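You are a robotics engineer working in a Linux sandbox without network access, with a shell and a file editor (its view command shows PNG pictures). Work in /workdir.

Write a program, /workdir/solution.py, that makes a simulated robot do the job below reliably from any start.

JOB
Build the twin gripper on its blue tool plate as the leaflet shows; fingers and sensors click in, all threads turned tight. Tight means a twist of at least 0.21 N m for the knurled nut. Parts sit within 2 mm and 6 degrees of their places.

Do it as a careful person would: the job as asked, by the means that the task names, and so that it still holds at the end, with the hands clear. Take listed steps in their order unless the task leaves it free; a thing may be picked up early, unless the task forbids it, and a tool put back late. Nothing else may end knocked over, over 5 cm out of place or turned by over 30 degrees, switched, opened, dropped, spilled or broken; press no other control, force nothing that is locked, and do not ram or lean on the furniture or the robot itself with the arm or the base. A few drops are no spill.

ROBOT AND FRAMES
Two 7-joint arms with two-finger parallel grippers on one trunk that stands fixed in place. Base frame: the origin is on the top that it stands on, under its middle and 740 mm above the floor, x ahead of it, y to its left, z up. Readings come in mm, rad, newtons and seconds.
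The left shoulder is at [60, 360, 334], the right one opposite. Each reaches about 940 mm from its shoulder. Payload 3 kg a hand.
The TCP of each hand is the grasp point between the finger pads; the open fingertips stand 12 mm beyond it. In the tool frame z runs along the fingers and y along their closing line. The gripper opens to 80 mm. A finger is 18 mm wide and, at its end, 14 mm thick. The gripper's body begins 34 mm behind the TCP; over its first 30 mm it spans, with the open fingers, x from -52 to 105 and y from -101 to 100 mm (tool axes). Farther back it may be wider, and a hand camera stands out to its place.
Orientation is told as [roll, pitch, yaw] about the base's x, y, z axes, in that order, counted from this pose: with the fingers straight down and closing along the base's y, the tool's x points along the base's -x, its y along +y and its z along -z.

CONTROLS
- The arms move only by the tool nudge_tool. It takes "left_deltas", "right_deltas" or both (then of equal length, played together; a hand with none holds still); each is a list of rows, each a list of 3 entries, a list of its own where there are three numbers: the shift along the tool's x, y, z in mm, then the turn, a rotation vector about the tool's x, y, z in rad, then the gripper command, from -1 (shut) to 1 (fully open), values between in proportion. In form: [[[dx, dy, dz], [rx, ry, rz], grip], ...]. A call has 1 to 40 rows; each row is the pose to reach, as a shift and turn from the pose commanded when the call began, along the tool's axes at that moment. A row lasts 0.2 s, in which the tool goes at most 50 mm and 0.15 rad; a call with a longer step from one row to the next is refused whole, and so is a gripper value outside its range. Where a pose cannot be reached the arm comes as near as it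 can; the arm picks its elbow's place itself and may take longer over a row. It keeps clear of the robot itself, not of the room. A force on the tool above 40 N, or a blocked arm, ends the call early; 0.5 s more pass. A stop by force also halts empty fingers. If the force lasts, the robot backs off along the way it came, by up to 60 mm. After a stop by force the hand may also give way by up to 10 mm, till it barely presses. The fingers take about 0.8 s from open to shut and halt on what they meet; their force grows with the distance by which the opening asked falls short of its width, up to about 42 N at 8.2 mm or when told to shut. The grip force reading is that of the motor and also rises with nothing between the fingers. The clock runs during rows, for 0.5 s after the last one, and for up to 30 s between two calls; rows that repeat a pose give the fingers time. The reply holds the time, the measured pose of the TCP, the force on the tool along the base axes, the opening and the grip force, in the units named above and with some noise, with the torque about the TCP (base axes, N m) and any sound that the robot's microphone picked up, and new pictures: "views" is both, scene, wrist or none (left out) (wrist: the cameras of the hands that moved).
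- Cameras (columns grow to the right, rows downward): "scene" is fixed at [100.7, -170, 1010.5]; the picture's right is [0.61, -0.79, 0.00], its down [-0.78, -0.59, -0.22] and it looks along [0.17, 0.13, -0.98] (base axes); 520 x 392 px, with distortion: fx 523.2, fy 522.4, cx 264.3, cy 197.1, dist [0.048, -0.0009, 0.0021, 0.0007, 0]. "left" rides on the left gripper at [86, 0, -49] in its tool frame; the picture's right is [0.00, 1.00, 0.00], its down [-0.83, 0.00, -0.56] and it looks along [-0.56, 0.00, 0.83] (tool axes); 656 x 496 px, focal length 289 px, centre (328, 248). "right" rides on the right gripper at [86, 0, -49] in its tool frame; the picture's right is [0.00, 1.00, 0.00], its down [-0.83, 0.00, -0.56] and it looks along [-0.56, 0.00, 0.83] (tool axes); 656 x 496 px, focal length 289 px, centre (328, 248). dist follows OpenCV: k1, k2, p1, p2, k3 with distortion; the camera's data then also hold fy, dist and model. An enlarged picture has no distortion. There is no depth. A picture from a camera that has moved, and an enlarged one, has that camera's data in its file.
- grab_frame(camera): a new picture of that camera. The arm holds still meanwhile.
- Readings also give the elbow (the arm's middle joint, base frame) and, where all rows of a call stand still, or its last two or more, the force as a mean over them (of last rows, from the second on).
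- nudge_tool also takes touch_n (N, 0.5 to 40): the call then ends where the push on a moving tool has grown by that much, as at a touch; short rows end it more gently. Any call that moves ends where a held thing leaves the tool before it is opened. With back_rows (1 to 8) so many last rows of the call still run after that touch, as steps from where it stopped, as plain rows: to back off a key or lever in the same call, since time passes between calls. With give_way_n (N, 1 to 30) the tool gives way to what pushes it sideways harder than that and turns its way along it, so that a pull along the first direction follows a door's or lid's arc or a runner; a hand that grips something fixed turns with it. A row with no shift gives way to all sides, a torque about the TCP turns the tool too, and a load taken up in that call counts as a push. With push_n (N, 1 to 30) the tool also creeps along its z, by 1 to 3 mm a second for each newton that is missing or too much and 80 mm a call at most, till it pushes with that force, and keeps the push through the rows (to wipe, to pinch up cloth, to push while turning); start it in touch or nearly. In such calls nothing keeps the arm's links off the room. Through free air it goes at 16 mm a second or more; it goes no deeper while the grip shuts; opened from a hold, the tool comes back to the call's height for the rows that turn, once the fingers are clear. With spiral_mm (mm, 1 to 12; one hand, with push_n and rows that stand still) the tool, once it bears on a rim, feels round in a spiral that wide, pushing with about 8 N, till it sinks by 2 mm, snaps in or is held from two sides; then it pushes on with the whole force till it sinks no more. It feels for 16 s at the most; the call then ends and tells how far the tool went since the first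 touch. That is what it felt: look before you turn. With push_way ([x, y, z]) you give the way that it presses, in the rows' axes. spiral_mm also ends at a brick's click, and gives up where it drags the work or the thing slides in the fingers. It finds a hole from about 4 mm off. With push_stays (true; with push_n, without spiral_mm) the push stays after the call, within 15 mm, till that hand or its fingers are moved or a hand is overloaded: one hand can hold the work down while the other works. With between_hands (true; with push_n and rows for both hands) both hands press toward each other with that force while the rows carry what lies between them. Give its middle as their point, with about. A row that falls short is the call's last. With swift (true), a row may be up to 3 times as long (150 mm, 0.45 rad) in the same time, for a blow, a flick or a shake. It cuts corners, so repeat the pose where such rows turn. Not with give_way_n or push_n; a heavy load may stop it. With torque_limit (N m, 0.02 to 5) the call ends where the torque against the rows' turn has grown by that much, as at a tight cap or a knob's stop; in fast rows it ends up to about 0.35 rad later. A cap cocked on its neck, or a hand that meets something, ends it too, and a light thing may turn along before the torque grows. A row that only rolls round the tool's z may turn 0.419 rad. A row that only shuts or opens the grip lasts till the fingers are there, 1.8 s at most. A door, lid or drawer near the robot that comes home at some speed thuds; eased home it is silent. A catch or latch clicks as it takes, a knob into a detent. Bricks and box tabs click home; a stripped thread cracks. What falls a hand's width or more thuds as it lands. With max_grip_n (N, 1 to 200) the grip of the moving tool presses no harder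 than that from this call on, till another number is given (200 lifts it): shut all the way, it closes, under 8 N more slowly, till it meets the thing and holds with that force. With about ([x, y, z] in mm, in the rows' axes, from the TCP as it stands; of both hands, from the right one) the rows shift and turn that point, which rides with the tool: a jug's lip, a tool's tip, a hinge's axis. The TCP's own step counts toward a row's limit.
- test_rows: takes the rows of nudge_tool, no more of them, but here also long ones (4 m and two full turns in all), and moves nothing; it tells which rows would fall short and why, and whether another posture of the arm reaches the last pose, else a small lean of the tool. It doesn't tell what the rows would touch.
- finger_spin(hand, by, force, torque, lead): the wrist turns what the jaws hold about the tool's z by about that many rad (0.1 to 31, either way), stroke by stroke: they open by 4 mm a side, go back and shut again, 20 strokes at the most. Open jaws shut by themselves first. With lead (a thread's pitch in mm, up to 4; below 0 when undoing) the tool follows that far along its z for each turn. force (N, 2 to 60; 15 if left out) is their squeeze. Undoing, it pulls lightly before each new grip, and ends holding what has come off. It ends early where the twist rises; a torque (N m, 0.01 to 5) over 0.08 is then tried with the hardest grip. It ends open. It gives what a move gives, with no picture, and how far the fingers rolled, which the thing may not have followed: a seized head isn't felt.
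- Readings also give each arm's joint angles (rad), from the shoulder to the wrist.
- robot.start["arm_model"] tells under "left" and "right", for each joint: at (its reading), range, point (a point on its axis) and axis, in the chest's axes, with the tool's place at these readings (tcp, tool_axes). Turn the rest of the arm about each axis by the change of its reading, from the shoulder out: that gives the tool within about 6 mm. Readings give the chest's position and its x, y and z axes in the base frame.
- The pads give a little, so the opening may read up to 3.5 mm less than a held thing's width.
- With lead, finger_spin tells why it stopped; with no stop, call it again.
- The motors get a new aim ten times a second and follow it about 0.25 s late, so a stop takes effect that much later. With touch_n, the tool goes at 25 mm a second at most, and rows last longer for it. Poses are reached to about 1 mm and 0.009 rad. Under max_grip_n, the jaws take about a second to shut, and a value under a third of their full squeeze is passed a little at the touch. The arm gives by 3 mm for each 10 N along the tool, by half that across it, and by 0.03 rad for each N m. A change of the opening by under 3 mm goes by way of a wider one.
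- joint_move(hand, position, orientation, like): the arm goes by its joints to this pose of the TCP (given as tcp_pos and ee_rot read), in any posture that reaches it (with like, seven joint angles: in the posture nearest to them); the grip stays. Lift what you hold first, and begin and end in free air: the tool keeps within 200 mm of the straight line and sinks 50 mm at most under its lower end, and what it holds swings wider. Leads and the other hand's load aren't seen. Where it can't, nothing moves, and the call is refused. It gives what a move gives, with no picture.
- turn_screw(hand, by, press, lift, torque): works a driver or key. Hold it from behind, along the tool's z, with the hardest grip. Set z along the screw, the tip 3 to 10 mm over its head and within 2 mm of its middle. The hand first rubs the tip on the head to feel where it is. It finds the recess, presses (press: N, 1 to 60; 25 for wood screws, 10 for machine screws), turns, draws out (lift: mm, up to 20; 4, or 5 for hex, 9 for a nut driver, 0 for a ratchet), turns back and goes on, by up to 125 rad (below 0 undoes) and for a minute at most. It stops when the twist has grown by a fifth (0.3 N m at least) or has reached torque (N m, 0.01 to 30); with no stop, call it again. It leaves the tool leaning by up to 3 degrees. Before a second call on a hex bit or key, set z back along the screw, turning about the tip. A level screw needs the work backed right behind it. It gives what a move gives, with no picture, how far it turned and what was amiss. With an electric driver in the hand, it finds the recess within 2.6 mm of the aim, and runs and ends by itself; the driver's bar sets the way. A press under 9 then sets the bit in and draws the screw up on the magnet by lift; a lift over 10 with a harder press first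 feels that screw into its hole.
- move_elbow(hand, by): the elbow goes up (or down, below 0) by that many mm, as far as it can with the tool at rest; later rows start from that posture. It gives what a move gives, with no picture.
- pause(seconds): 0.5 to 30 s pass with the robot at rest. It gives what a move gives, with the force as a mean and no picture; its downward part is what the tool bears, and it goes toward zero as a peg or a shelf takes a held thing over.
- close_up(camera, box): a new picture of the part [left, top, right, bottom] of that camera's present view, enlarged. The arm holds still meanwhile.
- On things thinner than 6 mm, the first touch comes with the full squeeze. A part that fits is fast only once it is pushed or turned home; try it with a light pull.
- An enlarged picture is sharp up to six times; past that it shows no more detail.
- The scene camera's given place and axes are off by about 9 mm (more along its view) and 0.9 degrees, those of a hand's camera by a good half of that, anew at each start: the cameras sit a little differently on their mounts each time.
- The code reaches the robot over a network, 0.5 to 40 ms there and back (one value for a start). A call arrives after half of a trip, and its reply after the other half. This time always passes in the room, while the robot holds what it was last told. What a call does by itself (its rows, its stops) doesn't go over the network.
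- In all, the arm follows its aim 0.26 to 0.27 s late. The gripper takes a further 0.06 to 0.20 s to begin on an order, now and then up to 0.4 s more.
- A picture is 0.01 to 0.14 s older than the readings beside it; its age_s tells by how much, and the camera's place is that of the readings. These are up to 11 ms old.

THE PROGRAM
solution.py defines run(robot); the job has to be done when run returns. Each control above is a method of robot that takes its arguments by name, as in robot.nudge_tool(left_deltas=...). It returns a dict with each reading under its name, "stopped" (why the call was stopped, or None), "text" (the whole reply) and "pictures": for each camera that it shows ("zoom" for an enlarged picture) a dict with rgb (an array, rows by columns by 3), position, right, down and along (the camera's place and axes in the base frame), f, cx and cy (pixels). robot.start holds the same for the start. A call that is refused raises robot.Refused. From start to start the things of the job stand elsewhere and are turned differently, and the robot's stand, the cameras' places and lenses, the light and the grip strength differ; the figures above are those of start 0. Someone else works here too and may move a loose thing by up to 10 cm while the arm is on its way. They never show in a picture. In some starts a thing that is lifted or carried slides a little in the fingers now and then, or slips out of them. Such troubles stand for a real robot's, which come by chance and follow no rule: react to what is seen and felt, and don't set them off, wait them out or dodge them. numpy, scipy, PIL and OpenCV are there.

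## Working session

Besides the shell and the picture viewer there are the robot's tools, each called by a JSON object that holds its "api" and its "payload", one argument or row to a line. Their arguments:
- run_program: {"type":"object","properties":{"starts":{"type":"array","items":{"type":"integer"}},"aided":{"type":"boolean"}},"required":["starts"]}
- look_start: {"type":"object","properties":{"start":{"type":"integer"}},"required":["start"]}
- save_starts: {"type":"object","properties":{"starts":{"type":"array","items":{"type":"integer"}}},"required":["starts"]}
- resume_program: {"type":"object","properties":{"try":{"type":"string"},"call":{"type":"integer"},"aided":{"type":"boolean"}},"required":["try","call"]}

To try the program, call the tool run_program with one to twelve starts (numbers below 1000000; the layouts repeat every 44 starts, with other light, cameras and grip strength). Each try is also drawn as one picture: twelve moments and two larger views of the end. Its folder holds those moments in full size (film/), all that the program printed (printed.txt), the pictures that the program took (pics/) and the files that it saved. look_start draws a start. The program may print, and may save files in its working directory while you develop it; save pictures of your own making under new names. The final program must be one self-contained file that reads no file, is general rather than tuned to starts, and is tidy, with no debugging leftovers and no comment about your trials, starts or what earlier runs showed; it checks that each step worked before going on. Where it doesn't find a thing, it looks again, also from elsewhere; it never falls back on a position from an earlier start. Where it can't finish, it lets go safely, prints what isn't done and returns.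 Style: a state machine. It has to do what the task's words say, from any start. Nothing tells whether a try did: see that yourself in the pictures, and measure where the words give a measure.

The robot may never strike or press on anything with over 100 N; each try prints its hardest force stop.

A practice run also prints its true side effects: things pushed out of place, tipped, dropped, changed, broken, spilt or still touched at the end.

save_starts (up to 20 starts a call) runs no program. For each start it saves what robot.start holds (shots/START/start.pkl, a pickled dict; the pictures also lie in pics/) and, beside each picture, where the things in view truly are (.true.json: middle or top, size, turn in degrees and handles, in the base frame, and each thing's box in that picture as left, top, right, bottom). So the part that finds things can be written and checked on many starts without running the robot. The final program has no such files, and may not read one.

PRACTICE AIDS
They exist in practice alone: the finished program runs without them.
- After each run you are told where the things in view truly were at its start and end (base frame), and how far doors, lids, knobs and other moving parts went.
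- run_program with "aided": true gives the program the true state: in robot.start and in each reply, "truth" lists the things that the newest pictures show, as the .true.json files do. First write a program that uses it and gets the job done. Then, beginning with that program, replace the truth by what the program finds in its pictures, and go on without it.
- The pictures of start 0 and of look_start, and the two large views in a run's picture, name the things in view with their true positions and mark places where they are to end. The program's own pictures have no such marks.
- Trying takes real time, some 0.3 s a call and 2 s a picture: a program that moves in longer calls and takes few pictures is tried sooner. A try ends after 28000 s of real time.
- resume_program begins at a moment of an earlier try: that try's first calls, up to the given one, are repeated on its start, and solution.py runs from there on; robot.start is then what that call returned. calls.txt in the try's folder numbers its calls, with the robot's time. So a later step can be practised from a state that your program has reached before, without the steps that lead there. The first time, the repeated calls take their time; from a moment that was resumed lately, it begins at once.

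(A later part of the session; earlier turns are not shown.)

```bash
cd /workdir && cat src/h_plan.py
```

```text
# ---------------------------------------------------------------- planning

@dataclass(eq=False)
class Grasp:
    pose: np.ndarray  # of the tool, in the part's frame
    width: float
    merit: float

    @property
    def lean(self):
        """The angle between the fingers and the part's axis."""
        return np.arccos(np.clip(-self.pose[2, 2], -1, 1))


def finger_grips(side):
    return [((4 * side, 0, 31), Y, 16, 1.0), ((4 * side, 0, 44), Y, 16, 0.8), ((4 * side, 0, 42), X, 8, 0.6),
            ((2 * side, 0, 26.5), Z, 53, 0.5)]


GRIPS = {  # a point between the pads, their closing line, the part's width there and a merit
    BUSH: [((0, 0, 15.5), X, 12, 1.0), ((0, 0, 9.5), Z, 19, 0.5)],
    BODY: [((0, 0, 34), Y, 28, 1.0), ((0, 0, 34), X, 46, 0.9), ((0, 0, 29), Z, 58, 0.5)],
    NUT: [((0, 0, 13), X, 28, 1.0), ((0, 0, 8), Z, 16, 0.5)],
    SENSOR: [((0, 0, 42), X, 14, 1.0), ((0, 0, 50), X, 14, 0.8), ((0, 0, 29), Z, 58, 0.5)],
    VEE: finger_grips(1), FLAT: finger_grips(-1)}


@functools.cache
def grasps(kind):
    """The ways to hold a part, from all round each closing line and more or less deep in the fingers."""
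    found = []
    for point, axis, width, merit in GRIPS[kind]:
        approach, count = (X, 1 if kind.rounded else 12) if axis is Z else (-Z, 48)
        for sign, angle, (back, share) in itertools.product(
                (1,) if kind.rounded and axis is X else SIDES, circle(count), ((7, 1.0), (9.5, 0.7), (12, 0.3))):
            frame = np.eye(4)
            frame[:3, :3] = np.c_[np.cross(sign * axis, approach), sign * axis, approach]
            pose = shift(*point) @ frame @ turn(angle * Y) @ shift(z=-back)
            points = carry(inverse(pose), kind.points)
            on_pads = points[(abs(points[:, 0]) < 8) & (abs(points[:, 2] - 2.5) < 8), 1]
            if (min((side * on_pads > width / 2 - 1).sum() for side in SIDES) > 3
                    and not any(box.holds(points, 3).any() for box in HAND)
                    and not any(box.holds(points).any() for box in finger_boxes(width + 0.5))):
                found.append(Grasp(pose, width, merit * share))
    return found


def spins(kind, pose):
    """The poses that are the same as the given one for a part of this kind."""
    return [pose @ turn(angle * Z) for angle in circle(24 if kind.rounded else 1)]


@dataclass(eq=False)
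class Pick:
    thing: Thing
    arm: Arm
    grasp: Grasp
    pose: np.ndarray   # the thing's, as the grasp sees it
    opening: float
    hover: np.ndarray  # the arm's posture above it
    merit: float


@dataclass(eq=False)
class Place:
    pose: np.ndarray      # where the part is to be
    hover: np.ndarray
    merit: float
    holder: Thing = None  # the plate or a stand; none for a place on the mat
    slot: Slot = None     # on the plate
    stroke: float = 0.0   # how far a nut can be turned there in one go

    @property
    def depth(self):
        return self.slot.depth if self.slot else 9.0


class Planner:
    """Decides which part to take next, with which arm and grasp, and where to put it."""
    HOVER = 75.0   # how far above its work an arm begins
    RELEASE = 7.0  # how far the fingers open to let go
    GOOD = 0.05    # a merit with which no better way is sought

    def __init__(self, scene, arms):
        self.scene, self.arms = scene, arms

    def picks(self, thing, relief, choice):
        """The best way to take a thing for each arm and grasp, the best first."""
        found = {}
        alone = Relief().add(thing.points)
        for width, (gap, share) in itertools.product({grip[2] for grip in GRIPS[thing.kind]}, ((13, 1.0), (8, 0.7))):
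            ways = [(grasp, pose) for grasp in choice if grasp.width == width
                    for pose in spins(thing.kind, thing.pose)[::1 if grasp.lean < 0.01 else 2]
                    if self.workable(pose @ grasp.pose, width + gap)]
            tools = np.array([pose @ grasp.pose for grasp, pose in ways]).reshape(-1, 4, 4)
            clear = np.flatnonzero(alone.clearance(carry(tools, hand_points(width + 13)), (2,)) > 1)
            for arm in self.arms:
                _, hovers, merits = arm.postures(tools[clear], relief, width + gap, self.HOVER)
                for i, hover, merit in zip(clear, hovers, merits):
                    grasp, pose = ways[i]
                    merit *= share * grasp.merit * tools[i, 2, 2] ** 2 * (1 - 0.02 * abs(hover[6] + 0.8))
                    if merit > (found[arm, grasp].merit if (arm, grasp) in found else 0):
                        found[arm, grasp] = Pick(thing, arm, grasp, pose, width + gap, hover, merit)
        return sorted(found.values(), key=lambda pick: -pick.merit)

    @staticmethod
    def workable(tool, opening):
        """Whether the fingers close on the level and the hand stays off the table."""
        if abs(tool[2, 1]) > 0.12 or tool[2, 2] > -0.25:
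            return False
        fingers, hand = (min((box.corners @ tool[2, :3]).min() for box in boxes) + tool[2, 3]
                         for boxes in (finger_boxes(opening), HAND))
        return fingers > 1.2 and hand > 4

    def fitting(self, arm, grasp, slot, relief):
        """The best way to put a held part into its slot, or None."""
        plate, poses = self.scene.plate, np.array(spins(slot.kind, self.scene.seat(slot)))
        low, hovers, merits = arm.postures(poses @ grasp.pose, relief, grasp.width + self.RELEASE, self.HOVER)
        strokes = np.zeros(len(poses))
        if slot.kind is NUT:
            merits, strokes = self.strokes(low, merits)
        rim = np.add([slot.place], (0, 0, slot.depth + 2))
        eyes = carry(inverse(plate.pose), (poses @ grasp.pose @ CAMERA)[:, :3, 3])
        merits = merits * [0.4 if plate.kind.blocks(rim, eye)[0] else 1.0 for eye in eyes]
        best = merits.argmax()
        return Place(poses[best], hovers[best], merits[best], plate, slot, strokes[best]) if merits[best] > 0 else None

    def lies_on(self, thing, slot):
        """Whether a loose thing is where a slot's part has to go."""
        points = carry(inverse(self.scene.seat(slot)), thing.points)
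        return any(slot.kind.holds(points - height * Z, 2.0).any() for height in (0, 15, 30))

    @staticmethod
    def strokes(postures, merits):
        """For each of a ring of postures the merit and the angle of a clockwise stroke from there."""
        pitch = 2 * np.pi / len(merits)
        joined = abs(postures - np.roll(postures, 1, axis=0)).max(1) < 1.5 * pitch
        least, best, angles = merits, np.zeros(len(merits)), np.zeros(len(merits))
        for steps in range(1, 7):
            least = np.where(np.roll(joined, steps - 1), np.minimum(least, np.roll(merits, steps)), 0)
            value = least * (steps / 6) ** 0.8
            better = (value > best) & (steps > 1)
            best[better], angles[better] = value[better], steps * pitch
        return best, angles

    @staticmethod
    def viewpoints(arm, target, relief, tilts, ranges):
        """Postures from which a hand's camera looks at a point: each with its merit, its yaw and its range."""
        ways = list(itertools.product(circle(12), tilts, ranges))
        cameras = [shift(*target) @ turn(yaw * Z) @ DOWN @ turn(-tilt * Y) @ turn(np.pi / 2 * Z) @ shift(z=-length)
                   for yaw, tilt, length in ways]
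        joints, _, merits = arm.postures(np.array(cameras) @ inverse(CAMERA), relief, round(arm.width))
        return [(merit, posture, yaw, length) for merit, posture, (yaw, _, length) in zip(merits, joints, ways) if merit > 0]

    def spots(self, relief):
        """Free places on the mat, well apart, the roomiest first."""
        x, y = Relief.places()
        free = self.scene.open_mat & (relief.widen(4) < 0)
        room = Relief.CELL * ndimage.distance_transform_edt(free)
        room[(x < 150) | (x > 480) | (np.hypot(x - 60, abs(y) - 360) < 200)] = 0
        spots = []
        while len(spots) < 12 and room.max() > 28:
            best = np.unravel_index(room.argmax(), room.shape)
            spots.append((x[best], y[best], room[best]))
            room[np.hypot(x - x[best], y - y[best]) < 80] = 0
        return spots

    def set_downs(self, arm, grasp, kind, rest, relief, spots):
        """The best ways to set a held part down, resting as given: one for each spot, and in the finger stand."""
        rests = [pose for pose in spins(kind, rest) if self.workable(pose @ grasp.pose, grasp.width + 13)][:1]
        extent = np.linalg.norm(carry(rest, kind.points)[:, :2], axis=1).max()
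        wobbly = kind in FINGERS and rest is kind.rests[0]
        choices = [([shift(x, y) @ turn(yaw * Z) @ pose for yaw in circle(12)], None,
                    min(1.0, 0.6 + room / 150) * (0.1 if wobbly else 1.0))
                   for pose, (x, y, room) in itertools.product(rests, spots) if room > extent + 12]
        for stand in self.scene.stands:
            if wobbly and stand.kind is FINGER_STAND:
                holes = [stand.pose @ shift(x, y, 4) for x, y in HOLES]
                holes = [hole for hole in holes if relief.widen(14)[Relief.cells(hole[:3, 3])] < 15]
                choices += [([hole @ turn(yaw * Z) for hole in holes], stand, 1.0) for yaw in circle(4) if holes]
        places = []
        for poses, holder, share in choices:
            _, hovers, merits = arm.postures(np.array(poses) @ grasp.pose, relief, grasp.width + 13, self.HOVER)
            best = merits.argmax()
            places.append(Place(poses[best], hovers[best], share * merits[best], holder))
        return [place for place in places if place.merit > 0]

    def direct(self, thing, slots, relief):
        """The best way to take a part straight to one of the slots: its merit, a pick and a place."""
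        best, slots = (0.0, None, None), [slot for slot in slots if slot.kind is thing.kind]
        for lean, share in ((0.01, 1.0), (0.8, 0.4))[:1 if thing.kind is NUT else 2]:
            choice = [grasp for grasp in grasps(thing.kind) if grasp.lean <= lean and round(grasp.lean / 0.131) % 2 == 0]
            for pick, slot in itertools.product(self.picks(thing, relief, choice), slots):
                if share * pick.merit > best[0]:
                    place = self.fitting(pick.arm, pick.grasp, slot, relief)
                    if place and share * pick.merit * place.merit > best[0]:
                        best = share * pick.merit * place.merit, pick, place
            if best[0] > 2 * self.GOOD:
                break
        return best

    def transfers(self, thing, relief, rests):
        """Ways to take a thing and set it down elsewhere, the best first."""
        spots = self.spots(relief)
        for rest in rests:
            options = []
            picks = self.picks(thing, relief, [grasp for grasp in grasps(thing.kind) if any(
                self.workable(pose @ grasp.pose, grasp.width + 13) for pose in spins(thing.kind, rest)[::6])])
            for arm in self.arms:
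                useful = [pick for pick in picks if pick.arm is arm]
                options += [(pick.merit * place.merit, pick, place) for pick in useful[:3]
                            for place in self.set_downs(arm, pick.grasp, thing.kind, rest, relief, spots)]
            best = {}
            for option in sorted(options, key=lambda option: -option[0]):
                pose = option[2].pose
                best.setdefault(tuple(pose[:2, 0].round() if option[2].holder else pose[:2, 3] // 80), option)
            yield from list(best.values())[:8]

    def indirect(self, thing, slots, relief, stops):
        """The first move of a way to a slot with so many set-downs."""
        if stops == 0:
            return self.direct(thing, slots, relief)
        best = 0.0, None, None
        rests = thing.kind.rests[:1] if stops == 1 else thing.kind.rests
        for merit, pick, place in itertools.islice(self.transfers(thing, relief, rests), 10):
            if merit > best[0]:
                merit *= min(1.0, 2 * self.indirect(Thing(thing.kind, place.pose), slots, relief, stops - 1)[0])
                best = max(best, (merit, pick, place), key=lambda option: option[0])
            if best[0] > 4 * self.GOOD:
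                break
        return best

    def place_for(self, arm, pick, slot, held):
        """A new place for a part that is already in the fingers: the slot if that works, else one to set it down."""
        kind, relief = pick.thing.kind, self.scene.relief()
        grasp = Grasp(inverse(held), pick.grasp.width, 1.0)
        options = [self.fitting(arm, grasp, slot, relief)] if slot else []
        for rest in kind.rests:
            if not any(options):
                options = self.set_downs(arm, grasp, kind, rest, relief, self.spots(relief))
        return max(filter(None, options), key=lambda option: option.merit, default=None)

    def revisit(self, slot):
        """The best way to get the fingers round a part that is already in its slot."""
        best, relief = (0.0, None, None), self.scene.relief(slot)
        for arm, grasp in itertools.product(self.arms, grasps(slot.kind)):
            place = self.fitting(arm, grasp, slot, relief) if grasp.lean < 0.01 else None
            if place and grasp.merit * place.merit > best[0]:
                best = grasp.merit * place.merit, Pick(Thing(slot.kind, place.pose), arm, grasp, place.pose,
                                                       grasp.width + self.RELEASE, place.hover, place.merit), place
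        return best

    def fetch(self, slots, *without):
        """The best first move toward one of the slots, with some things taken as gone."""
        loose = [thing for thing in self.scene.loose if thing not in without]
        best = 0.0, None, None
        for stops, share in enumerate((1.0, 0.4, 0.2)[:2 if without else 3]):
            for thing in loose:
                free = [slot for slot in slots if slot.kind is thing.kind
                        and not any(self.lies_on(other, slot) for other in loose if other is not thing)]
                if free:
                    merit, pick, place = self.indirect(thing, free, self.scene.relief(thing, *without), stops)
                    best = max(best, (share * merit, pick, place), key=lambda option: option[0])
            if best[0] > share * self.GOOD:
                break
        return best

    def clear_way(self, slots):
        """A move that takes a loose thing out of the way of a part or of its slot."""
        scene = self.scene
        places = [scene.seat(slot)[:3, 3] for slot in slots]
        places += [thing.middle for thing in scene.loose if any(slot.kind is thing.kind for slot in slots)]

        def gap(thing):
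            return min(length for length in np.linalg.norm(places - thing.middle, axis=1) if length > 0.1)

        near = sorted((thing for thing in scene.loose if gap(thing) < 150), key=gap)
        for thing in itertools.chain((thing for thing in near if self.fetch(slots, thing)[1]), near):
            for move in self.transfers(thing, scene.relief(thing), thing.kind.rests):
                return move
        return 0.0, None, None

    def next_move(self, slots):
        """A pick and a place that bring the job on; both None if there is no way."""
        started = [slot for slot in slots if slot.started]
        move = self.revisit(started[0]) if started else self.fetch(slots)
        return (move if move[1] else self.clear_way(slots))[1:]
```

```bash
cd /workdir && cat src/e_arm.py src/g_scene.py
```

```text
# ---------------------------------------------------------------- one arm

class Arm:
    """Moves one arm and keeps its readings."""
    APART = 12.0  # what the robot keeps between its own links
    STYLES = [(0, 0, 1.0)] + [(sign * swivel, sign * flip, share) for sign in SIDES  # third joint, fifth joint, merit
                              for swivel, flip, share in ((0.7, 0, 0.9), (0, 1.2, 0.6), (0, 2.3, 0.5))]

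    def __init__(self, robot, side):
        self.robot, self.side = robot, side
        self.kinematics = Kinematics(robot.start, side)
        self.other = None
        self.dice = np.random.default_rng(0)
        self.mount = np.eye(4)      # the hand camera's true pose in its reported one
        self.mat_colour = MAT_COLOUR
        self.load = np.zeros((0, 3))  # points of what the fingers hold, in the tool frame
        self.bias = np.eye(4)       # the tool's pose as the camera's place gives it, against the readings
        self.shunned = []           # postures that led to trouble
        self.snaps = 0              # how many clicks the microphone has heard
        self.read(robot.start)
        self.aim = self.pose
        self.opening = self.width

    def read(self, reply):
        self.pose = (self.bias @ shift(*reply[f'{self.side}_tcp_pos'])
                     @ turn(Rotation.from_euler('xyz', reply[f'{self.side}_ee_rot']).as_rotvec()) @ DOWN)
        self.joints = np.array(reply[f'{self.side}_joint angles'])
        self.force = np.array(reply[f'{self.side}_force'])
        self.moment = np.array(reply[f'{self.side}_moment'])
        self.width = reply[f'{self.side}_grip_width']
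        self.squeeze = reply[f'{self.side}_grasp_force']
        self.stopped = reply['stopped']
        self.text = reply['text']
        self.snaps += any(line.startswith('heard') and 'snap' in line for line in self.text.splitlines())

    # -- planning

    def other_balls(self, joints):
        """Balls that cover the other arm and its hand in a posture, and their radii."""
        other = self.other.kinematics
        hand = carry(other.forward(joints[None])[0][0], [(30, y, -60) for y in (-60, 0, 60)])
        return np.vstack([other.balls(joints[None])[0], hand]), np.r_[Kinematics.RADII, 85, 85, 85]

    def hand_room(self, poses, relief, opening, others):
        """The hand's clearance from the table, the things on it and the other arm."""
        hand = carry(poses, hand_points(opening))
        return np.min([relief.clearance(hand), 10 * (hand[..., 2].min(1) - 1), hand[:, -len(HAND_POINTS):, 2].min(1) - 2,
                       gap_to_balls(hand[:, ::3], 0, *others) - self.APART], axis=0)

    def arm_room(self, joints, relief, others):
        """The clearance of the arm's links, and that of the hand from the arm's own foot."""
        balls, radii = self.kinematics.balls(joints), Kinematics.RADII
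        trunk, wrist, links = Kinematics.TRUNK, Kinematics.WRIST, slice(Kinematics.TRUNK.stop, None)
        skin = (balls[:, links, None] + radii[links, None, None] * BALL).reshape(len(joints), -1, 3)
        hand = carry(self.kinematics.forward(joints)[0], HAND_POINTS[::3])
        return np.min([relief.clearance(skin),
                       gap_to_balls(balls[:, links], radii[links], *others) - self.APART,
                       gap_to_balls(balls[:, wrist], radii[wrist], balls[:, trunk], radii[trunk]) - self.APART,
                       gap_to_balls(hand, 0, balls[:, trunk], radii[trunk]) - self.APART], axis=0)

    def postures(self, poses, relief, opening, rise=0.0):
        """For each pose its best posture, that posture after a rise, and their merit (zero: none)."""
        poses, kinematics = np.reshape(poses, (-1, 4, 4)), self.kinematics
        raised, others = shift(z=rise) @ poses, self.other_balls(Kinematics.PARKED)
        best, merit, hand_room = np.zeros((2, len(poses), 7)), np.zeros(len(poses)), np.zeros(len(poses))
        reach = np.linalg.norm((carry(poses, [-210 * Z])[:, 0] - kinematics.shoulder)[:, :2], axis=1)
        for todo in np.array_split(np.flatnonzero(reach < 790), len(poses) // 400 + 1):
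            hand_room[todo] = self.hand_room(poses[todo], relief, opening, others)
        for swivel, flip, share in self.STYLES:
            todo = np.flatnonzero((hand_room >= 2) & (merit < 0.9 * share * np.sqrt(ramp(hand_room, 0, 20)))
                                  & (reach < (350 if flip else 790)))
            if len(todo):
                low, reached = kinematics.solve(poses[todo], kinematics.seeds(poses[todo], swivel, flip))
                todo, low = todo[reached], low[reached]
            if len(todo):
                high, reached = kinematics.solve(raised[todo], low)
                slack = np.minimum(kinematics.slack(low), kinematics.slack(high))
                room = np.min([hand_room[todo], self.arm_room(low, relief, others), self.arm_room(high, relief, others)], 0)
                value = share * np.sqrt(ramp(room, 0, 20) * ramp(slack, 0, Kinematics.SLACK))
                value *= 0.3 ** sum(abs(high - posture).max(1) < 0.25 for posture in self.shunned)
                better = reached & (slack > 0.1) & (room >= 2) & (value > merit[todo])
                merit[todo[better]] = value[better]
                best[:, todo[better]] = low[better], high[better]
        return best[0], best[1], merit

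    def path_room(self, postures, relief):
        """The clearance at each step of a way through the postures."""
        steps = np.vstack([a + (b - a) * spread(0, 1, 0.04 / max(abs(b - a).max(), 0.04))[:, None]
                           for a, b in zip(postures, postures[1:])])
        poses, others = self.kinematics.forward(steps)[0], self.other_balls(self.other.joints)
        rooms = [self.hand_room(poses, relief, round(self.width), others), self.arm_room(steps, relief, others)]
        if len(self.load):
            rooms.append(relief.clearance(carry(poses, self.load)))
        return np.min(rooms, axis=0)

    def routes(self, goal):
        """Ways to a posture, as lists of postures: straight on, ever higher, then by detours."""
        ends = np.array([self.joints, goal])
        poses = self.kinematics.forward(ends)[0]
        yield [goal]
        raised = [[], []]
        for height in (140, 190, 250, 330):
            poses[:, 2, 3] = np.maximum(poses[:, 2, 3], height)
            tops, reached = self.kinematics.solve(poses, ends)
            for i in np.flatnonzero(reached & (abs(tops - ends).max(1) > 0.03)):
                raised[i] = [tops[i]]
                yield raised[0] + raised[1] + [goal]
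        shares = self.dice.uniform(0.25, 0.75, (90, 1))
        vias = ends[0] + shares * (ends[1] - ends[0])
        vias[:, :4] += self.dice.normal(0, (0.2, 0.25, 0.4, 0.25), (90, 4))
        vias[:, 5] = np.pi - vias[:, 1] - vias[:, 3]
        heights = self.kinematics.forward(vias)[0][:, 2, 3]
        vias = vias[(self.kinematics.slack(vias) > 0.15) & (heights > 170) & (heights < 480)]
        for via in sorted(vias, key=lambda via: np.linalg.norm(via - ends, axis=1).sum())[:24]:
            yield [via, goal]
            if raised[0] or raised[1]:
                yield raised[0] + [via] + raised[1] + [goal]

    # -- moving

    def best_route(self, goal, relief, skip):
        """The first route that leaves enough room, else the roomiest; so many are passed over."""
        best, best_share = None, 0.0
        for route in itertools.islice(self.routes(goal), skip, None):
            room = self.path_room([self.joints] + route, relief)
            steps = np.arange(len(room))
            wanted = np.minimum(np.minimum(room[0] + 2 * steps, room[-1] + 2 * steps[::-1]), 14)
            share = np.min(np.where(room >= wanted - 0.5, 1, room / np.maximum(wanted, 1)))
            if share > best_share:
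                best, best_share = route, share
            if best_share >= 1:
                break
        return best

    def travel(self, goal, relief):
        """Goes to a posture; where the robot refuses one route, by another."""
        for skip in (0, 3, 9):
            route = self.best_route(goal, relief, skip)
            if route and all(self.jump(joints) for joints in route):
                return
            if not route and not self.rise_above(200):
                break
        self.shunned.append(goal)
        raise NoWay(f'no free way for the {self.side} arm')

    def jump(self, joints, splits=3):
        """Goes straight by the joints, in parts if the robot would not follow that way; tells whether it arrived."""
        poses = self.kinematics.forward(np.linspace(self.joints, joints, 13))[0]
        path = poses[:, :3, 3]
        chord = np.linspace(path[0], path[-1], len(path))
        if np.linalg.norm(path - chord, axis=1).max() < 175 and path[:, 2].min() > chord[:, 2].min() - 40:
            angles = Rotation.from_matrix((poses[-1] @ DOWN)[:3, :3]).as_euler('xyz')
            with contextlib.suppress(self.robot.Refused):
                self.read(self.robot.joint_move(hand=self.side, position=path[-1].tolist(),
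                                                orientation=angles.tolist(), like=joints.tolist()))
                self.aim = self.pose
                if self.stopped:
                    raise Trouble(self.stopped)
                return True
        return splits > 0 and self.jump((self.joints + joints) / 2, splits - 1) and self.jump(joints, splits - 1)

    def park(self, relief):
        off = abs(self.joints - Kinematics.PARKED)
        if off[[1, 3, 5]].max() > 0.1 or off[[0, 2]].sum() > 0.5:
            self.travel(Kinematics.PARKED, relief)

    def play(self, rows, **options):
        """Runs rows of a pose, as six numbers from the present aim, and an opening; tells whether all ran."""
        deltas = [[way[:3].tolist(), way[3:].tolist(), opening / 40 - 1] for way, opening in rows]
        try:
            self.read(self.robot.nudge_tool(**{f'{self.side}_deltas': deltas}, **options))
        except self.robot.Refused as refusal:
            raise NoWay(f'the {self.side} arm refused to move: {refusal}') from refusal
        way, self.opening = rows[-1]
        done = not self.stopped and 'out of reach' not in self.text
        if self.stopped and "row's line" in self.stopped and np.linalg.norm(way[:3]) > 0.1:
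            gone = untwist(inverse(self.aim) @ self.pose)[:3]
            self.aim = self.aim @ twist(way * (gone @ way[:3]) / (way[:3] @ way[:3]))
        else:
            self.aim = self.aim @ twist(way) if done and 'push_n' not in options else self.pose
        return done

    def move(self, goal=None, opening=None, step=40.0, roll=0.14, rest=0, **options):
        """Moves the tool in a straight line, by rows of at most the given step and roll, and then rests."""
        way = np.zeros(6) if goal is None else untwist(inverse(self.aim) @ goal)
        opening = self.opening if opening is None else float(np.clip(opening, 0, 80))
        count = int(np.clip(np.ceil(max(np.linalg.norm(way[:3]) / step, np.linalg.norm(way[3:]) / roll)), 1, 40 - rest))
        return self.play([(way * min(1.0, (i + 1) / count), opening) for i in range(count + rest)], **options)

    def wind(self, stroke, shut, wide, **options):
        """Turns what is between the fingers clockwise by as many strokes as one call holds; ends open."""
        rolls = [angle * np.r_[0, 0, 0, Z] for angle in spread(0, stroke, 0.4)]
        rows = [(way, shut) for way in rolls + rolls[-1:]] + [(way, wide) for way in rolls[::-1] + rolls[:1]]
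        return self.play(rows * (40 // len(rows)), **options)

    def rise(self, height, **options):
        return self.move(shift(z=height) @ self.aim, **options)

    def rise_above(self, level):
        """Rises till no point of the hand or its load is under the level; tells whether it had to."""
        lack = level - carry(self.pose, np.vstack([hand_points(round(self.width)), self.load]))[:, 2].min()
        if lack > 5:
            self.rise(lack, step=20)
        return lack > 5

    def ease(self):
        """Gives way until the hand barely presses on anything."""
        for _ in range(3):
            if np.linalg.norm(self.force) > 3.5:
                self.move(shift(*self.force * (0.12, 0.12, 0.25)) @ self.aim, rest=1)

    def pause(self):
        self.read(self.robot.pause(seconds=0.5))

    # -- looking

    def camera(self, tool):
        return tool @ CAMERA @ self.mount

    def look(self, at=None, zoom=1.0, past_load=False):
        """A picture from the hand's camera, enlarged round a point if one is given."""
        if at is None:
            reply = self.robot.grab_frame(camera=self.side)
        else:
            seen = carry(inverse(self.camera(self.pose)), [at])[0]
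            half = PICTURE / 2 / zoom
            middle = np.clip(PICTURE / 2 + FOCAL * seen[:2] / seen[2], half, PICTURE - half)
            box = np.r_[middle - half, middle + half].round().astype(int).tolist()
            reply = self.robot.close_up(camera=self.side, box=box)
        view = View(reply['pictures'][self.side if at is None else 'zoom'], self, past_load)
        self.bias = shift(*(view.tool - self.pose)[:3, 3]) @ self.bias
        self.aim = self.pose = view.tool
        return view


# ---------------------------------------------------------------- what is on the table

@dataclass(eq=False)
class Slot:
    """Where one part belongs."""
    step: int       # in the leaflet
    kind: Kind
    place: tuple    # of the seated part, in the plate's frame
    depth: float    # how far the part goes in after it reaches the rim
    started: bool = False  # a part is in it, but not known to be home
    filled: bool = False
    twists: int = 0        # how often its nut has been turned hard

    def __str__(self):
        return f'the {self.kind.name} on the {"left" if self.place[0] < 0 else "right"}'


def leaflet():
    """The parts in the leaflet's order; the plate's label is at -y."""
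    return [Slot(step, kind, (52 * side + x, y, z), depth)
            for step, kind, (x, y, z), depth in (
                (2, BUSH, (0, 12, 3), 9), (3, BODY, (0, 12, 12), 15), (4, NUT, (0, -42, 20), 7),
                (5, SENSOR, (0, 47, 4), 8), (6, VEE, (-12.5, 12, 61), 9), (6, FLAT, (12.5, 12, 61), 9))
            for side in SIDES]


class Scene:
    """The plate with what is fitted to it, the loose parts and the fixtures."""
    AREA = (20, -880), (620, 460)
    FOUND, PLAIN = 0.6, 0.74  # the ratings from which a thing counts as seen, and as plainly seen

    def __init__(self):
        self.slots = leaflet()
        self.plate = None
        self.loose, self.stands = [], []
        self.fixtures = self.headroom()
        self.open_mat = None
        self.doubt = None  # a place where things are not as expected

    @staticmethod
    def headroom(*edge):
        """A relief that covers anything which may stand on the table."""
        relief = Relief.of_room(*edge)
        x, _ = Relief.places()
        np.maximum(relief.heights, np.where(x > 40, np.clip(1.75 * (x - 470), 125, 270), Relief.NOTHING),
                   out=relief.heights)
        return relief

    @property
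    def things(self):
        return [self.plate] * bool(self.plate) + self.loose + self.stands

    def others(self, thing):
        return [other for other in self.things if other is not thing]

    def relief(self, *without):
        relief = Relief(self.fixtures.heights)
        for thing in self.things:
            if thing not in without:
                relief.add(thing.points)
        for slot in self.slots:
            if slot.started and slot not in without:
                relief.add(carry(shift(z=slot.depth) @ self.seat(slot), slot.kind.points))
        return relief

    def cover(self, height=60):
        """The relief with all of the table taken as filled to a height, since things may have been moved."""
        return Relief(np.maximum(self.relief().heights, np.where(Relief.places()[0] > 40, height, Relief.NOTHING)))

    def due(self):
        """The open slots of the leaflet's next step."""
        step = min((slot.step for slot in self.slots if not slot.filled), default=None)
        return [slot for slot in self.slots if slot.step == step and not slot.filled]

    def seat(self, slot):
        return self.plate.pose @ shift(*slot.place)

    def mark(self, slot, filled):
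        """Notes a slot's state; the plate's shape takes in the parts on it."""
        slot.filled, slot.started = filled, False
        shapes = [shape.moved(np.array(slot.place)) for slot in self.slots if slot.filled for shape in slot.kind.shapes]
        self.plate.kind = Kind(PLATE.name, PLATE.shapes + shapes, step=PLATE.step)

    def missing(self, kind):
        """How many parts of a kind are still needed but not known."""
        return (sum(slot.kind is kind and not (slot.filled or slot.started) for slot in self.slots)
                - sum(thing.kind is kind for thing in self.loose))

    def rough_plate(self, views):
        """The largest blue patch on the table as a pose, or None."""
        volume = Volume(views, *self.AREA)
        blue = ndimage.binary_opening(volume.paint('blue', 12) > 0.4, np.ones((7, 7)))
        labels, count = ndimage.label(ndimage.binary_fill_holes(blue))
        sizes = np.bincount(labels[labels > 0], minlength=count + 1)
        if sizes.max() * Relief.CELL ** 2 < 9000:
            return None
        middle, size, angle = cv2.minAreaRect(volume.places[labels == sizes.argmax()].astype(np.float32))
        return shift(*middle) @ turn(np.radians(angle + 90 * (size[0] < size[1])) * Z)

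    def calibrate(self, arm, views, rough):
        """Finds how a hand's camera sits on its mount, and the plate with it; tells whether that worked."""
        results = []
        for start in (rough, rough @ turn(np.pi * Z)):
            def plate(numbers):
                return start @ twist([*numbers[6:8], 0, 0, 0, numbers[8]])

            def as_seen(numbers, view):
                return view.pose @ inverse(twist(numbers[:6])) @ inverse(view.pose) @ plate(numbers)

            arm.mount = np.eye(4)
            numbers = fit(PLATE, views, as_seen, [6, 6, 12, 0.015, 0.015, 0.015, 8, 8, 0.06],
                          [18, 14, 10, 8, 5, 3, 2, 1.2, 1, 1])
            arm.mount = twist(numbers[:6])
            results.append((Thing(PLATE, plate(numbers), rate(PLATE, plate(numbers), views) or 0.0), arm.mount))
        best, arm.mount = max(results, key=lambda result: result[0].rating)
        if best.rating > self.FOUND:
            self.plate = best
        return best.rating > self.FOUND

    def find_stands(self, volume):
        for kind in (FINGER_STAND, SENSOR_STAND):
            found = [refine(guess, volume.views, self.things) for guess in volume.candidates(kind, kind.rests[0], 4)]
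            found = [stand for stand in found if stand.rating > self.FOUND
                     and not any(stand.overlaps(thing) for thing in self.things)]
            self.stands += sorted(found, key=lambda stand: -stand.rating)[:1]

    def in_hole(self, kind, seat, depth, views):
        """The part that may be in a hole, at the height at which it fits the pictures best."""
        return max((refine(Thing(kind, shift(z=height) @ seat), views, self.things,
                           (0.1, 0.1, 3, 0, 0, 0), (3, 2, 1, 0.7)) for height in spread(0, depth, 4)),
                   key=lambda thing: thing.rating)

    def search(self, volume):
        """Looks for the missing parts: in their slots, plainly on the table, then also on top of something."""
        for slot in self.due():
            if self.missing(slot.kind) > 0 and not slot.started:
                slot.started = self.in_hole(slot.kind, self.seat(slot), slot.depth, volume.views).rating > 0.65
        found = []
        for heights, least in (((0,), self.PLAIN), ((6, 12), self.FOUND)):
            guesses = [guess for kind in PARTS if self.missing(kind) > 0 for height in heights
                       for rest in kind.rests for guess in volume.candidates(kind, shift(z=height) @ rest, 4)]
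            found += [refine(guess, volume.views, self.things) for guess in guesses if self.has_room(guess)]
            for thing in sorted(found, key=lambda thing: -thing.rating):
                if thing.rating > least - 0.15 and self.missing(thing.kind) > 0 and self.has_room(thing):
                    thing = self.settle(thing, volume.views)
                    if thing.rating > least and self.has_room(thing):
                        self.loose.append(thing)

    def track(self, views, focus=None, held=()):
        """Checks the things in view; fits the one in focus anew, and forgets those that are gone."""
        for thing in [thing for thing in self.things if thing is focus or thing not in self.stands]:
            others = self.others(thing) + list(held)
            corners, share = carry(thing.pose, thing.kind.coarse), 0.6 if thing in self.loose else 0.1
            near = [view for view in views if view.scale(thing.middle) > 0.7 and view.sees(corners, others).mean() > share]
            rating = rate(thing.kind, thing.pose, near, others) if near else None
            if rating is None or (thing is not focus and rating > self.FOUND):
                continue
            seen = refine(thing, near, others)
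            if seen.rating < self.PLAIN:
                wider = refine(thing, near, others, (8, 8, 0, 0, 0, 0.2), (12, 8, 5, 3, 2, 1.2, 1))
                seen = wider if wider.rating > seen.rating + 0.03 else seen
            if seen.rating > self.FOUND:
                thing.pose, thing.rating = seen.pose, seen.rating
            elif thing not in self.stands and (thing is focus or seen.rating < self.FOUND - 0.15):
                self.lose(thing)

    def lose(self, thing):
        self.doubt = thing.middle
        if thing is self.plate:
            self.plate.rating = 0.0
        elif thing in self.loose:
            self.loose.remove(thing)

    def find_plate(self, volume):
        """Looks for the plate after it has been moved."""
        found = [refine(Thing(guess.kind, pose), volume.views, (), (6, 6, 0, 0, 0, 0.08), (10, 6, 3, 2, 1.2, 1))
                 for guess in volume.candidates(self.plate.kind, np.eye(4), 3)
                 for pose in (guess.pose, guess.pose @ turn(np.pi * Z))]
        for seen in found:
            if seen.rating > max(self.FOUND, self.plate.rating):
                self.plate.pose, self.plate.rating = seen.pose, seen.rating

    def has_room(self, thing):
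        in_the_open = self.open_mat is None or self.open_mat[Relief.cells(thing.middle)]
        return in_the_open and not any(thing.overlaps(other) for other in self.things)

    def settle(self, thing, views):
        """The thing flat on the table, unless it fits the pictures clearly better raised or leaning."""
        flat = refine(Thing(thing.kind, shift(z=-thing.points[:, 2].min()) @ thing.pose), views, self.things)
        raised = refine(thing, views, self.things, (3, 3, 5, 0.1, 0.1, 0.15), (5, 3, 2, 1.2, 1))
        return raised if raised.rating > flat.rating + 0.04 and raised.points[:, 2].min() > -1.5 else flat

    def map_fixtures(self, volume):
        """Takes what is neither mat nor a known thing for a fixture; those in front are leaning leaflets."""
        x, y = np.moveaxis(volume.places, -1, 0)
        mat = volume.paint('mat', 0)
        known = Relief()
        for thing in self.things:
            known.add(thing.points)
        edge = y[ndimage.binary_opening(mat > 0.5, np.ones((9, 9)))].min()
        on_table = y > edge
        unknown = (mat < 0.15) & on_table & (x > 150) & (known.widen(4)[volume.window] < 0)
        unknown = ndimage.binary_opening(np.pad(unknown, 11, 'edge'), np.ones((21, 21)))[11:-11, 11:-11]
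        behind_front = Relief.CELL * np.cumsum(ndimage.maximum_filter1d(unknown & (x > 440), 21, axis=1), axis=0)
        heights = np.where(unknown, np.where(x > 440, np.minimum(2 * behind_front + 8, 270), 100), Relief.NOTHING)
        self.fixtures = self.headroom(edge)
        self.fixtures.heights[volume.window] = np.maximum(Relief.of_room(edge).heights[volume.window], heights)
        self.open_mat = np.zeros(Relief.SIZE, bool)
        self.open_mat[volume.window] = on_table & ~unknown
```

```bash
cd /workdir && cat src/i_build.py
```

```text
# ---------------------------------------------------------------- the job

class Builder:
    """The state machine: each state is a method that returns the next state."""
    LOOKOUTS = {'left': ((450, 20), (450, 230), (250, 330), (220, 160), (170, 20)),
                'right': ((220, -170), (450, -190), (450, -400), (270, -360), (430, -620), (220, -640))}
    CLICK = 26.0               # N, the push that takes a sensor or a finger home
    TIGHT = (0.3, 0.26, 0.23)  # N m, the twists to try for a nut
    SEATED = 1.5               # how far above its seat a part may seem to be
    SEEN = 0.5                 # the rating from which a part counts as being in its slot
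    MOST_TROUBLES, MOST_MOVES, MOST_SEARCHES = 40, 70, 5

    def __init__(self, robot):
        left, right = self.arms = Arm(robot, 'left'), Arm(robot, 'right')
        left.other, right.other = right, left
        self.scene = Scene()
        self.planner = Planner(self.scene, [])
        self.arm = right
        self.views = []
        self.pick = self.place = None
        self.held = self.gripped = None  # the held part's pose in the tool frame, now and when it was taken
        self.troubles = self.moves = self.searches = self.inspections = self.tries = self.stops = 0

    def run(self):
        state = self.begin
        while state:
            state = self.step(state)

    def step(self, state):
        try:
            return state()
        except Trouble as trouble:
            self.troubles += 1
            print(f'{state.__name__}: {trouble}')
            return self.recover if self.troubles < self.MOST_TROUBLES else self.give_up

    # -- helpers

    def use(self, arm, relief):
        """Makes room for an arm by parking the other one."""
        arm.other.park(relief)
        self.arm = arm

    def visit(self, arm, options, relief):
        """Goes to the first of some viewpoints that has a free way; returns that one or None."""
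        for option in options[:4]:
            with contextlib.suppress(NoWay):
                arm.travel(option[1], relief)
                return option
        return None

    def overview(self, arms):
        """Pictures of the whole mat from above."""
        views, relief = [], self.scene.cover(125)
        offset = 45 * np.array([np.cos(2.4 * self.searches), np.sin(2.4 * self.searches)]) * (self.searches > 0)
        for arm in arms:
            self.use(arm, relief)
            for lookout in self.LOOKOUTS[arm.side]:
                if lookout[1] < -450:  # only if the mat goes on that far
                    if Volume(views, np.subtract(lookout, 50), np.add(lookout, 50)).paint('mat', 0).mean() < 0.15:
                        continue
                options = self.planner.viewpoints(arm, (*(lookout + offset), 0), relief, (0,), (360,))
                options.sort(key=lambda option: 0.12 * abs(option[1] - arm.joints).max() - option[0])
                if self.visit(arm, options, relief):
                    views.append(arm.look(past_load=True))
        return views

    def look_round(self, arm, target, ranges, span):
        """Pictures of a place from sides that differ as much as the arm allows; each takes in the given span."""
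        relief = self.scene.cover(125)
        self.use(arm, relief)
        options = self.planner.viewpoints(arm, target, relief, (0.25, 0.55, 0.85), ranges)
        views, yaws = [], []

        def appeal(option):
            merit, joints, yaw, length = option
            novelty = min([abs(np.sin((yaw - old) / 2)) for old in yaws], default=1.0)
            return min(merit, 0.8) * (novelty + 0.1) * ranges[0] / length - 0.02 * abs(joints - arm.joints).max()

        for _ in range(3):
            options.sort(key=appeal, reverse=True)
            option = self.visit(arm, options, relief)
            options = [other for other in (options if option else options[4:]) if other is not option]
            if option:
                yaws.append(option[2])
                views.append(arm.look(target, max(1.0, option[3] * PICTURE[1] / FOCAL / span), past_load=True))
        return views

    def nearest_arm(self, point):
        """The arm that is to look at a point: the busy one, unless it is free and much farther off."""
        return min(self.planner.arms if self.held is None else [self.arm], key=lambda arm: (
            np.linalg.norm((arm.kinematics.shoulder - point)[:2]) - 250 * (arm is self.arm)))

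    @property
    def kind(self):
        return self.pick.thing.kind

    def holding(self):
        return self.held is not None and self.arm.width > 0.5 * self.pick.grasp.width and self.arm.squeeze > 10

    def check_hold(self):
        if not self.holding():
            raise Trouble(f'the {self.kind.name} is not in the fingers')

    def let_go(self, gap=Planner.RELEASE):
        self.arm.ease()
        self.arm.move(opening=self.pick.grasp.width + gap, rest=1)
        self.held, self.arm.load = None, np.zeros((0, 3))

    def height(self):
        """How far the held part is above its seat."""
        return (self.arm.pose @ self.held - self.place.pose)[2, 3]

    def sight_hold(self, view):
        """Finds how the part sits in the fingers: as it was gripped, unless it has plainly slid."""
        kind = self.kind
        plumb = turn(np.arctan2(-view.tool[2, 0], -view.tool[2, 2]) * Y)

        def attempt(slid, tipped, spreads):
            def held(numbers):
                return plumb @ twist(numbers + (0, 0, slid, 0, tipped, 0)) @ inverse(plumb) @ self.gripped

            numbers = fit(kind, [view], lambda numbers, _: view.tool @ held(numbers), spreads, (2.5, 1.5, 1, 0.7))
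            support = view.edge_support(kind, view.tool @ held(numbers), ())
            return support.sum() / (len(support) + 1), abs(numbers[0]), held(numbers)

        support, aside, self.held = attempt(0, 0, (1.0, 0.4, 0.05, 0.004, 0.01, 0.004))
        ways = itertools.product((1.5, 4, 7, 10, 13) + (-1.5, -4) * (self.tries > 0),
                                 (0,) if kind.rounded and self.pick.grasp.lean < 0.01 else (-0.08, 0, 0.08))
        best = max((attempt(*way, (0.4, 0.4, 2.5, 0.004, 0.03, 0.004)) for way in ways), key=lambda result: result[0])
        if best[0] > support + (0.05 if aside < 1.3 else -0.03):
            support, _, self.held = best
        self.arm.load = carry(self.held, kind.coarse)
        return support

    def follow_holder(self, view, part):
        """Finds the plate or the stand anew, and with it the place of the part."""
        holder, before = self.place.holder, self.place.holder.pose
        self.scene.track([view], holder, [part])
        if self.scene.plate.rating == 0:
            raise Trouble('the plate is not where it was')
        seat, self.place.pose = self.place.pose, holder.pose @ inverse(before) @ self.place.pose
        if np.linalg.norm(untwist(inverse(seat) @ self.place.pose) / (12, 12, 12, 1, 1, 0.1)) > 1:
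            raise Trouble(f'the {holder.kind.name} has moved')

    def sight(self):
        """Looks at the held part and at its place; returns the tool's pose that puts the one into the other."""
        self.check_hold()
        view = self.arm.look()
        self.sight_hold(view)
        self.follow_holder(view, Thing(self.kind, self.arm.pose @ self.held))
        return self.place.pose @ inverse(self.held)

    def sight_seated(self):
        """How far the part stands above its seat, seen from here or else from higher up; None if it is not there."""
        for rise in (0, 35):
            if rise:
                self.arm.rise(rise, step=15)
            view = self.arm.look()
            self.follow_holder(view, Thing(self.kind, self.place.pose))
            seen = self.scene.in_hole(self.kind, self.place.pose, self.place.depth, [view])
            if seen.rating > self.SEEN:
                return seen.pose[2, 3] - self.place.pose[2, 3]
        self.scene.doubt = self.place.pose[:3, 3]
        if self.place.slot:
            self.place.slot.started = False
        return None

    def give_back(self, height):
        """Counts the part as loose again, standing so high above its place."""
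        self.scene.loose.append(Thing(self.kind, shift(z=height) @ self.place.pose))
        if self.place.slot:
            self.place.slot.started = False

    # -- finding the things

    def begin(self):
        for arm in self.arms:
            arm.move(shift(430, np.clip(arm.pose[1, 3], -620, 620), max(arm.pose[2, 3], 340)) @ DOWN, opening=0)
        return self.survey

    def survey(self):
        self.views = self.overview(self.arms)
        return self.calibrate

    def calibrate(self):
        """Finds the plate, and by it how each hand's camera sits."""
        rough = self.scene.rough_plate(self.views)
        for arm in self.arms[::-1] * 2:
            if rough is not None and arm not in self.planner.arms:
                views = self.look_round(arm, carry(rough, [12 * Z])[0], (290, 380, 480), 270)
                if len(views) > 1 and self.scene.calibrate(arm, views + [v for v in self.views if v.arm is arm], rough):
                    self.planner.arms.append(arm)
        if not self.planner.arms:
            self.searches += 1
            return self.survey if self.searches < self.MOST_SEARCHES else self.finish
        return self.take_stock

    def take_stock(self):
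        volume = Volume([view for view in self.views if view.arm in self.planner.arms], *Scene.AREA)
        self.scene.find_stands(volume)
        self.scene.search(volume)
        self.scene.map_fixtures(volume)
        self.views, self.searches = [], 0
        return self.choose

    def find(self):
        """Looks for what is missing: first round the place in doubt, then all over the mat."""
        scene, place = self.scene, self.scene.doubt
        self.searches = 0 if place is not None else self.searches + 1
        if self.searches > self.MOST_SEARCHES:
            return self.give_up
        self.arm.rise_above(135)
        if place is not None:
            views = self.look_round(self.nearest_arm(place), place * (1, 1, 0), (300, 400), 700)
            volume = Volume(views, place[:2] - 240, place[:2] + 240)
        else:
            views = self.overview(self.planner.arms if self.held is None else [self.arm])
            volume = Volume(views, *Scene.AREA)
        scene.track(views)
        if scene.plate.rating == 0:
            scene.find_plate(volume)
        if self.held is None and scene.plate.rating > 0:
            scene.search(volume)
        scene.doubt = None
        return self.choose

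    # -- moving a part

    def choose(self):
        """Decides on the next move, once all that it needs is known."""
        scene, due = self.scene, self.scene.due()
        wanted = () if self.held is not None else PARTS if self.searches < 2 else [slot.kind for slot in due]
        if (scene.plate.rating == 0 or any(scene.missing(kind) > 0 for kind in wanted)
                or (scene.doubt is not None and self.held is None)):
            return self.find
        self.tries = 0
        if self.held is not None:
            self.place = self.planner.place_for(self.arm, self.pick, self.place.slot, self.held)
            return self.deliver if self.place else self.give_up
        if not due:
            return self.inspect
        self.moves += 1
        self.pick, self.place = self.planner.next_move(due)
        if not self.pick or self.moves > self.MOST_MOVES:
            return self.finish
        return self.approach

    def approach(self):
        """Goes above the part and looks at it from there."""
        pick, relief = self.pick, self.scene.cover()
        arm, thing = pick.arm, pick.thing
        self.use(arm, relief)
        arm.move(opening=pick.opening)
        arm.travel(pick.hover, relief)
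        arm.snaps = self.stops = 0
        if self.place.slot and self.place.slot.started:
            return self.screw if self.kind is NUT else self.check
        before = thing.pose
        self.scene.track([arm.look()], thing)
        change = thing.pose @ inverse(before)
        if self.scene.doubt is not None or distance(thing.pose, before) > 6 or abs(change[1, 0]) > 0.2:
            return self.choose
        pick.pose = change @ pick.pose
        return self.grip

    def grip(self):
        arm, pick = self.arm, self.pick
        goal = pick.pose @ pick.grasp.pose
        arrived = arm.move(shift(z=50) @ goal, step=20) and arm.move(goal, step=4, touch_n=6)
        if arrived:
            arm.move(opening=0, max_grip_n=200)
        if not arrived or not -4 < arm.width - pick.grasp.width < 2:
            arm.shunned.append(pick.hover)
            self.scene.lose(pick.thing)
            raise Trouble(f'the fingers did not {"get" if arrived else "reach"} the {self.kind.name}')
        self.scene.loose.remove(pick.thing)
        offset = (inverse(arm.pose) @ goal)[:3, 3] * (1, 0, 1)
        self.held = self.gripped = shift(*offset) @ inverse(pick.grasp.pose)
        arm.load = carry(self.held, self.kind.coarse)
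        arm.rise(10, step=4)
        arm.rise(Planner.HOVER - 10, step=20)
        return self.deliver

    def deliver(self):
        self.check_hold()
        self.arm.travel(self.place.hover, self.scene.cover())
        self.check_hold()
        return self.insert if self.place.holder else self.set_down

    def set_down(self):
        """Puts the part on the mat, for another grasp or the other hand."""
        arm, kind = self.arm, self.kind
        self.sight_hold(arm.look())
        to_blade = 0.012 * np.sign(round(kind.points[:, 0].mean()))  # a finger falls unless it is let go leaning so
        goal = self.place.pose @ turn(to_blade * Y) @ inverse(self.held)
        arm.move(shift(z=8) @ goal, step=20)
        self.check_hold()
        arm.move(shift(z=-5) @ goal, step=0.7, touch_n=2.5)
        self.let_go(13)
        self.give_back(0)
        arm.rise(Planner.HOVER, step=15)
        self.scene.track([arm.look()], self.scene.loose[-1])
        return self.choose

    def insert(self):
        """Lines the part up by sight and pushes it in, more gently than would make it slide in the fingers."""
        arm, place = self.arm, self.place
        if self.tries == 0:
            arm.move(shift(z=place.depth + 8) @ self.sight(), step=12)
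        goal = self.sight()
        if self.tries > 1:
            goal = shift(0.9 * np.cos(2.4 * self.tries), 0.9 * np.sin(2.4 * self.tries)) @ goal
        push = 6 if self.kind is NUT else min(18 if place.slot else 10, 0.62 * arm.squeeze)
        arm.move(shift(z=place.depth + 3) @ goal, step=2)
        arm.move(shift(z=-6) @ goal, step=0.9, touch_n=push)
        self.check_hold()
        if self.kind is NUT:
            return self.start_nut
        if self.height() < (place.depth - 3.5 if self.kind in CLICKING else 3):
            if self.kind in CLICKING and place.slot and not arm.snaps:
                arm.move(shift(z=-10) @ goal, step=0.9, touch_n=self.CLICK)
            return self.release
        self.tries += 1
        arm.move(shift(z=place.depth + 7) @ goal, step=4)
        if self.tries > 4:
            arm.shunned.append(place.hover)
            place.slot = None
            raise Trouble(f'the {self.kind.name} does not go in')
        return self.insert

    def release(self):
        self.let_go()
        if self.place.slot:
            self.place.slot.started = True
        self.arm.rise(55, step=15)
        self.tries = 0
        return self.check

    def check(self):
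        """Looks whether the part sits in its place; a sensor or a finger must also have clicked."""
        height, slot = self.sight_seated(), self.place.slot
        if height is None:
            return self.choose
        if slot and self.kind in CLICKING and (height > self.SEATED or not self.arm.snaps):
            if self.tries < 2 and height < slot.depth - 3:
                return self.press
        if slot and height < self.SEATED * (2 if self.stops else 1):
            self.scene.mark(slot, True)
        elif slot and self.kind is NUT:
            return self.screw
        else:
            self.give_back(height)
        return self.choose

    def press(self):
        """Presses the part home with the shut fingertips."""
        arm, points = self.arm, self.kind.points
        self.tries += 1
        top = carry(self.place.pose, points[points[:, 2] > points[:, 2].max() - 0.1]).mean(0)
        tip = carry(arm.aim, [(-9 * np.sign(round(arm.aim[2, 0], 1)), 0, FINGERTIP)])[0]
        goal = shift(*(top - tip)) @ arm.aim
        arm.move(shift(z=self.place.depth + 10) @ goal, step=10)
        arm.move(opening=0)
        arm.move(shift(z=-12) @ goal, step=1.2, touch_n=self.CLICK)
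        arm.move(shift(z=28) @ goal, step=10)
        arm.move(opening=self.pick.grasp.width + Planner.RELEASE)
        return self.check

    # -- the nuts

    def start_nut(self):
        """Gives the nut its first turn on the stud, and leaves it there."""
        arm = self.arm
        self.place.slot.started = True
        arm.move(arm.aim @ turn(self.place.stroke * Z), roll=0.2, push_n=6, torque_limit=0.1)
        self.leave_nut()
        return self.screw

    def leave_nut(self):
        """Opens the fingers and rolls them back for the next stroke."""
        self.let_go()
        self.arm.move(self.place.pose @ self.pick.grasp.pose, step=4)

    def meet_nut(self):
        """Brings the open fingers round the nut on its stud; returns its height, or None if it is not there."""
        height = self.sight_seated()
        if height is not None and not self.arm.move(self.place.pose @ self.pick.grasp.pose, step=4, touch_n=10):
            raise Trouble('the fingers did not reach the nut')
        return height

    def screw(self):
        """Runs the nut down by a few strokes with a light grip, which slips before it drags the plate."""
        arm, width, height = self.arm, self.pick.grasp.width, self.meet_nut()
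        if height is None:
            return self.choose
        self.tries += 1
        if self.tries > 4 and height > self.place.depth - 0.8:
            self.give_back(height)
            raise Trouble('the nut has not taken the thread')
        if self.tries > 30:
            print('the nut does not run down')
            return self.give_up
        push = {'push_n': 5} if height > self.place.depth - 1.5 else {}
        if arm.wind(self.place.stroke, width - 3, width + Planner.RELEASE, torque_limit=0.1, **push):
            return self.screw
        self.leave_nut()
        return self.tighten

    def tighten(self):
        """Turns the nut with the hardest grip till the twist has stopped the hand twice; a push holds the plate."""
        arm, slot, height = self.arm, self.place.slot, self.meet_nut()
        if height is None:
            return self.choose
        if height > self.SEATED:
            return self.screw
        slot.twists += 1
        if slot.twists > 16:
            print('the nut does not get tight')
            return self.give_up
        arm.move(opening=0)
        push = {'push_n': min(0.8 * (arm.squeeze - 18), 14)} if arm.squeeze > 20 else {}
        arm.move(arm.aim @ turn(min(self.place.stroke, 0.6) * Z), roll=0.025,
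                 torque_limit=self.TIGHT[min(slot.twists // 4, 2)], **push)
        self.stops += 'torque grew' in (arm.stopped or '')
        self.leave_nut()
        return self.tighten if self.stops < 2 else self.release

    # -- ends

    def recover(self):
        """After trouble: rises clear, with the part if it is still in the fingers."""
        arm = self.arm
        arm.pause()
        if self.held is not None and self.place.slot and self.place.slot.started:
            self.let_go()
        if self.held is not None and not self.holding():
            self.scene.doubt = arm.pose[:3, 3]
            self.held, arm.load = None, np.zeros((0, 3))
        if self.held is None and arm.squeeze > 10 and arm.width > 2:
            arm.move(opening=arm.width + 10)
        arm.rise_above(85)
        return self.choose if self.scene.open_mat is not None else self.survey

    def inspect(self):
        """Looks at the finished work from three sides, and takes up again whatever is not in its place."""
        scene = self.scene
        self.inspections += 1
        self.arm.rise_above(135)
        middle = carry(scene.plate.pose, [50 * Z])[0]
        views = self.look_round(self.nearest_arm(middle), middle, (290, 380, 480), 270)
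        scene.track(views, scene.plate)
        for slot in scene.slots:
            if scene.plate.rating > 0 and slot.kind is not BUSH:
                seen = scene.in_hole(slot.kind, scene.seat(slot), slot.depth, views)
                raised = seen.rating > self.SEEN and seen.pose[2, 3] > slot.place[2] + self.SEATED
                if raised or 0 < seen.rating < self.SEEN - 0.15:
                    scene.mark(slot, False)
                    slot.started = True
        return self.finish if self.inspections > 2 or (scene.plate.rating > 0 and not scene.due()) else self.choose

    def give_up(self):
        """Puts down what is still in the fingers: on a free place if it can, else straight below."""
        arm = self.arm
        if self.holding():
            with contextlib.suppress(Trouble):
                self.scene.stands.clear()
                place = self.planner.place_for(arm, self.pick, None, self.held)
                if place:
                    arm.travel(place.hover, self.scene.cover())
            with contextlib.suppress(Trouble):
                arm.rise(-5 - carry(arm.pose, arm.load)[:, 2].min(), step=4, touch_n=3)
                self.let_go(13)
        return self.finish

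    def finish(self):
        for slot in self.scene.slots:
            if not slot.filled:
                print(f'not done: {slot}')
        for arm in (self.arm, self.arm.other):
            with contextlib.suppress(Trouble):
                arm.rise_above(135)
                arm.park(self.scene.cover())
        return None


def run(robot):
    Builder(robot).run()
```

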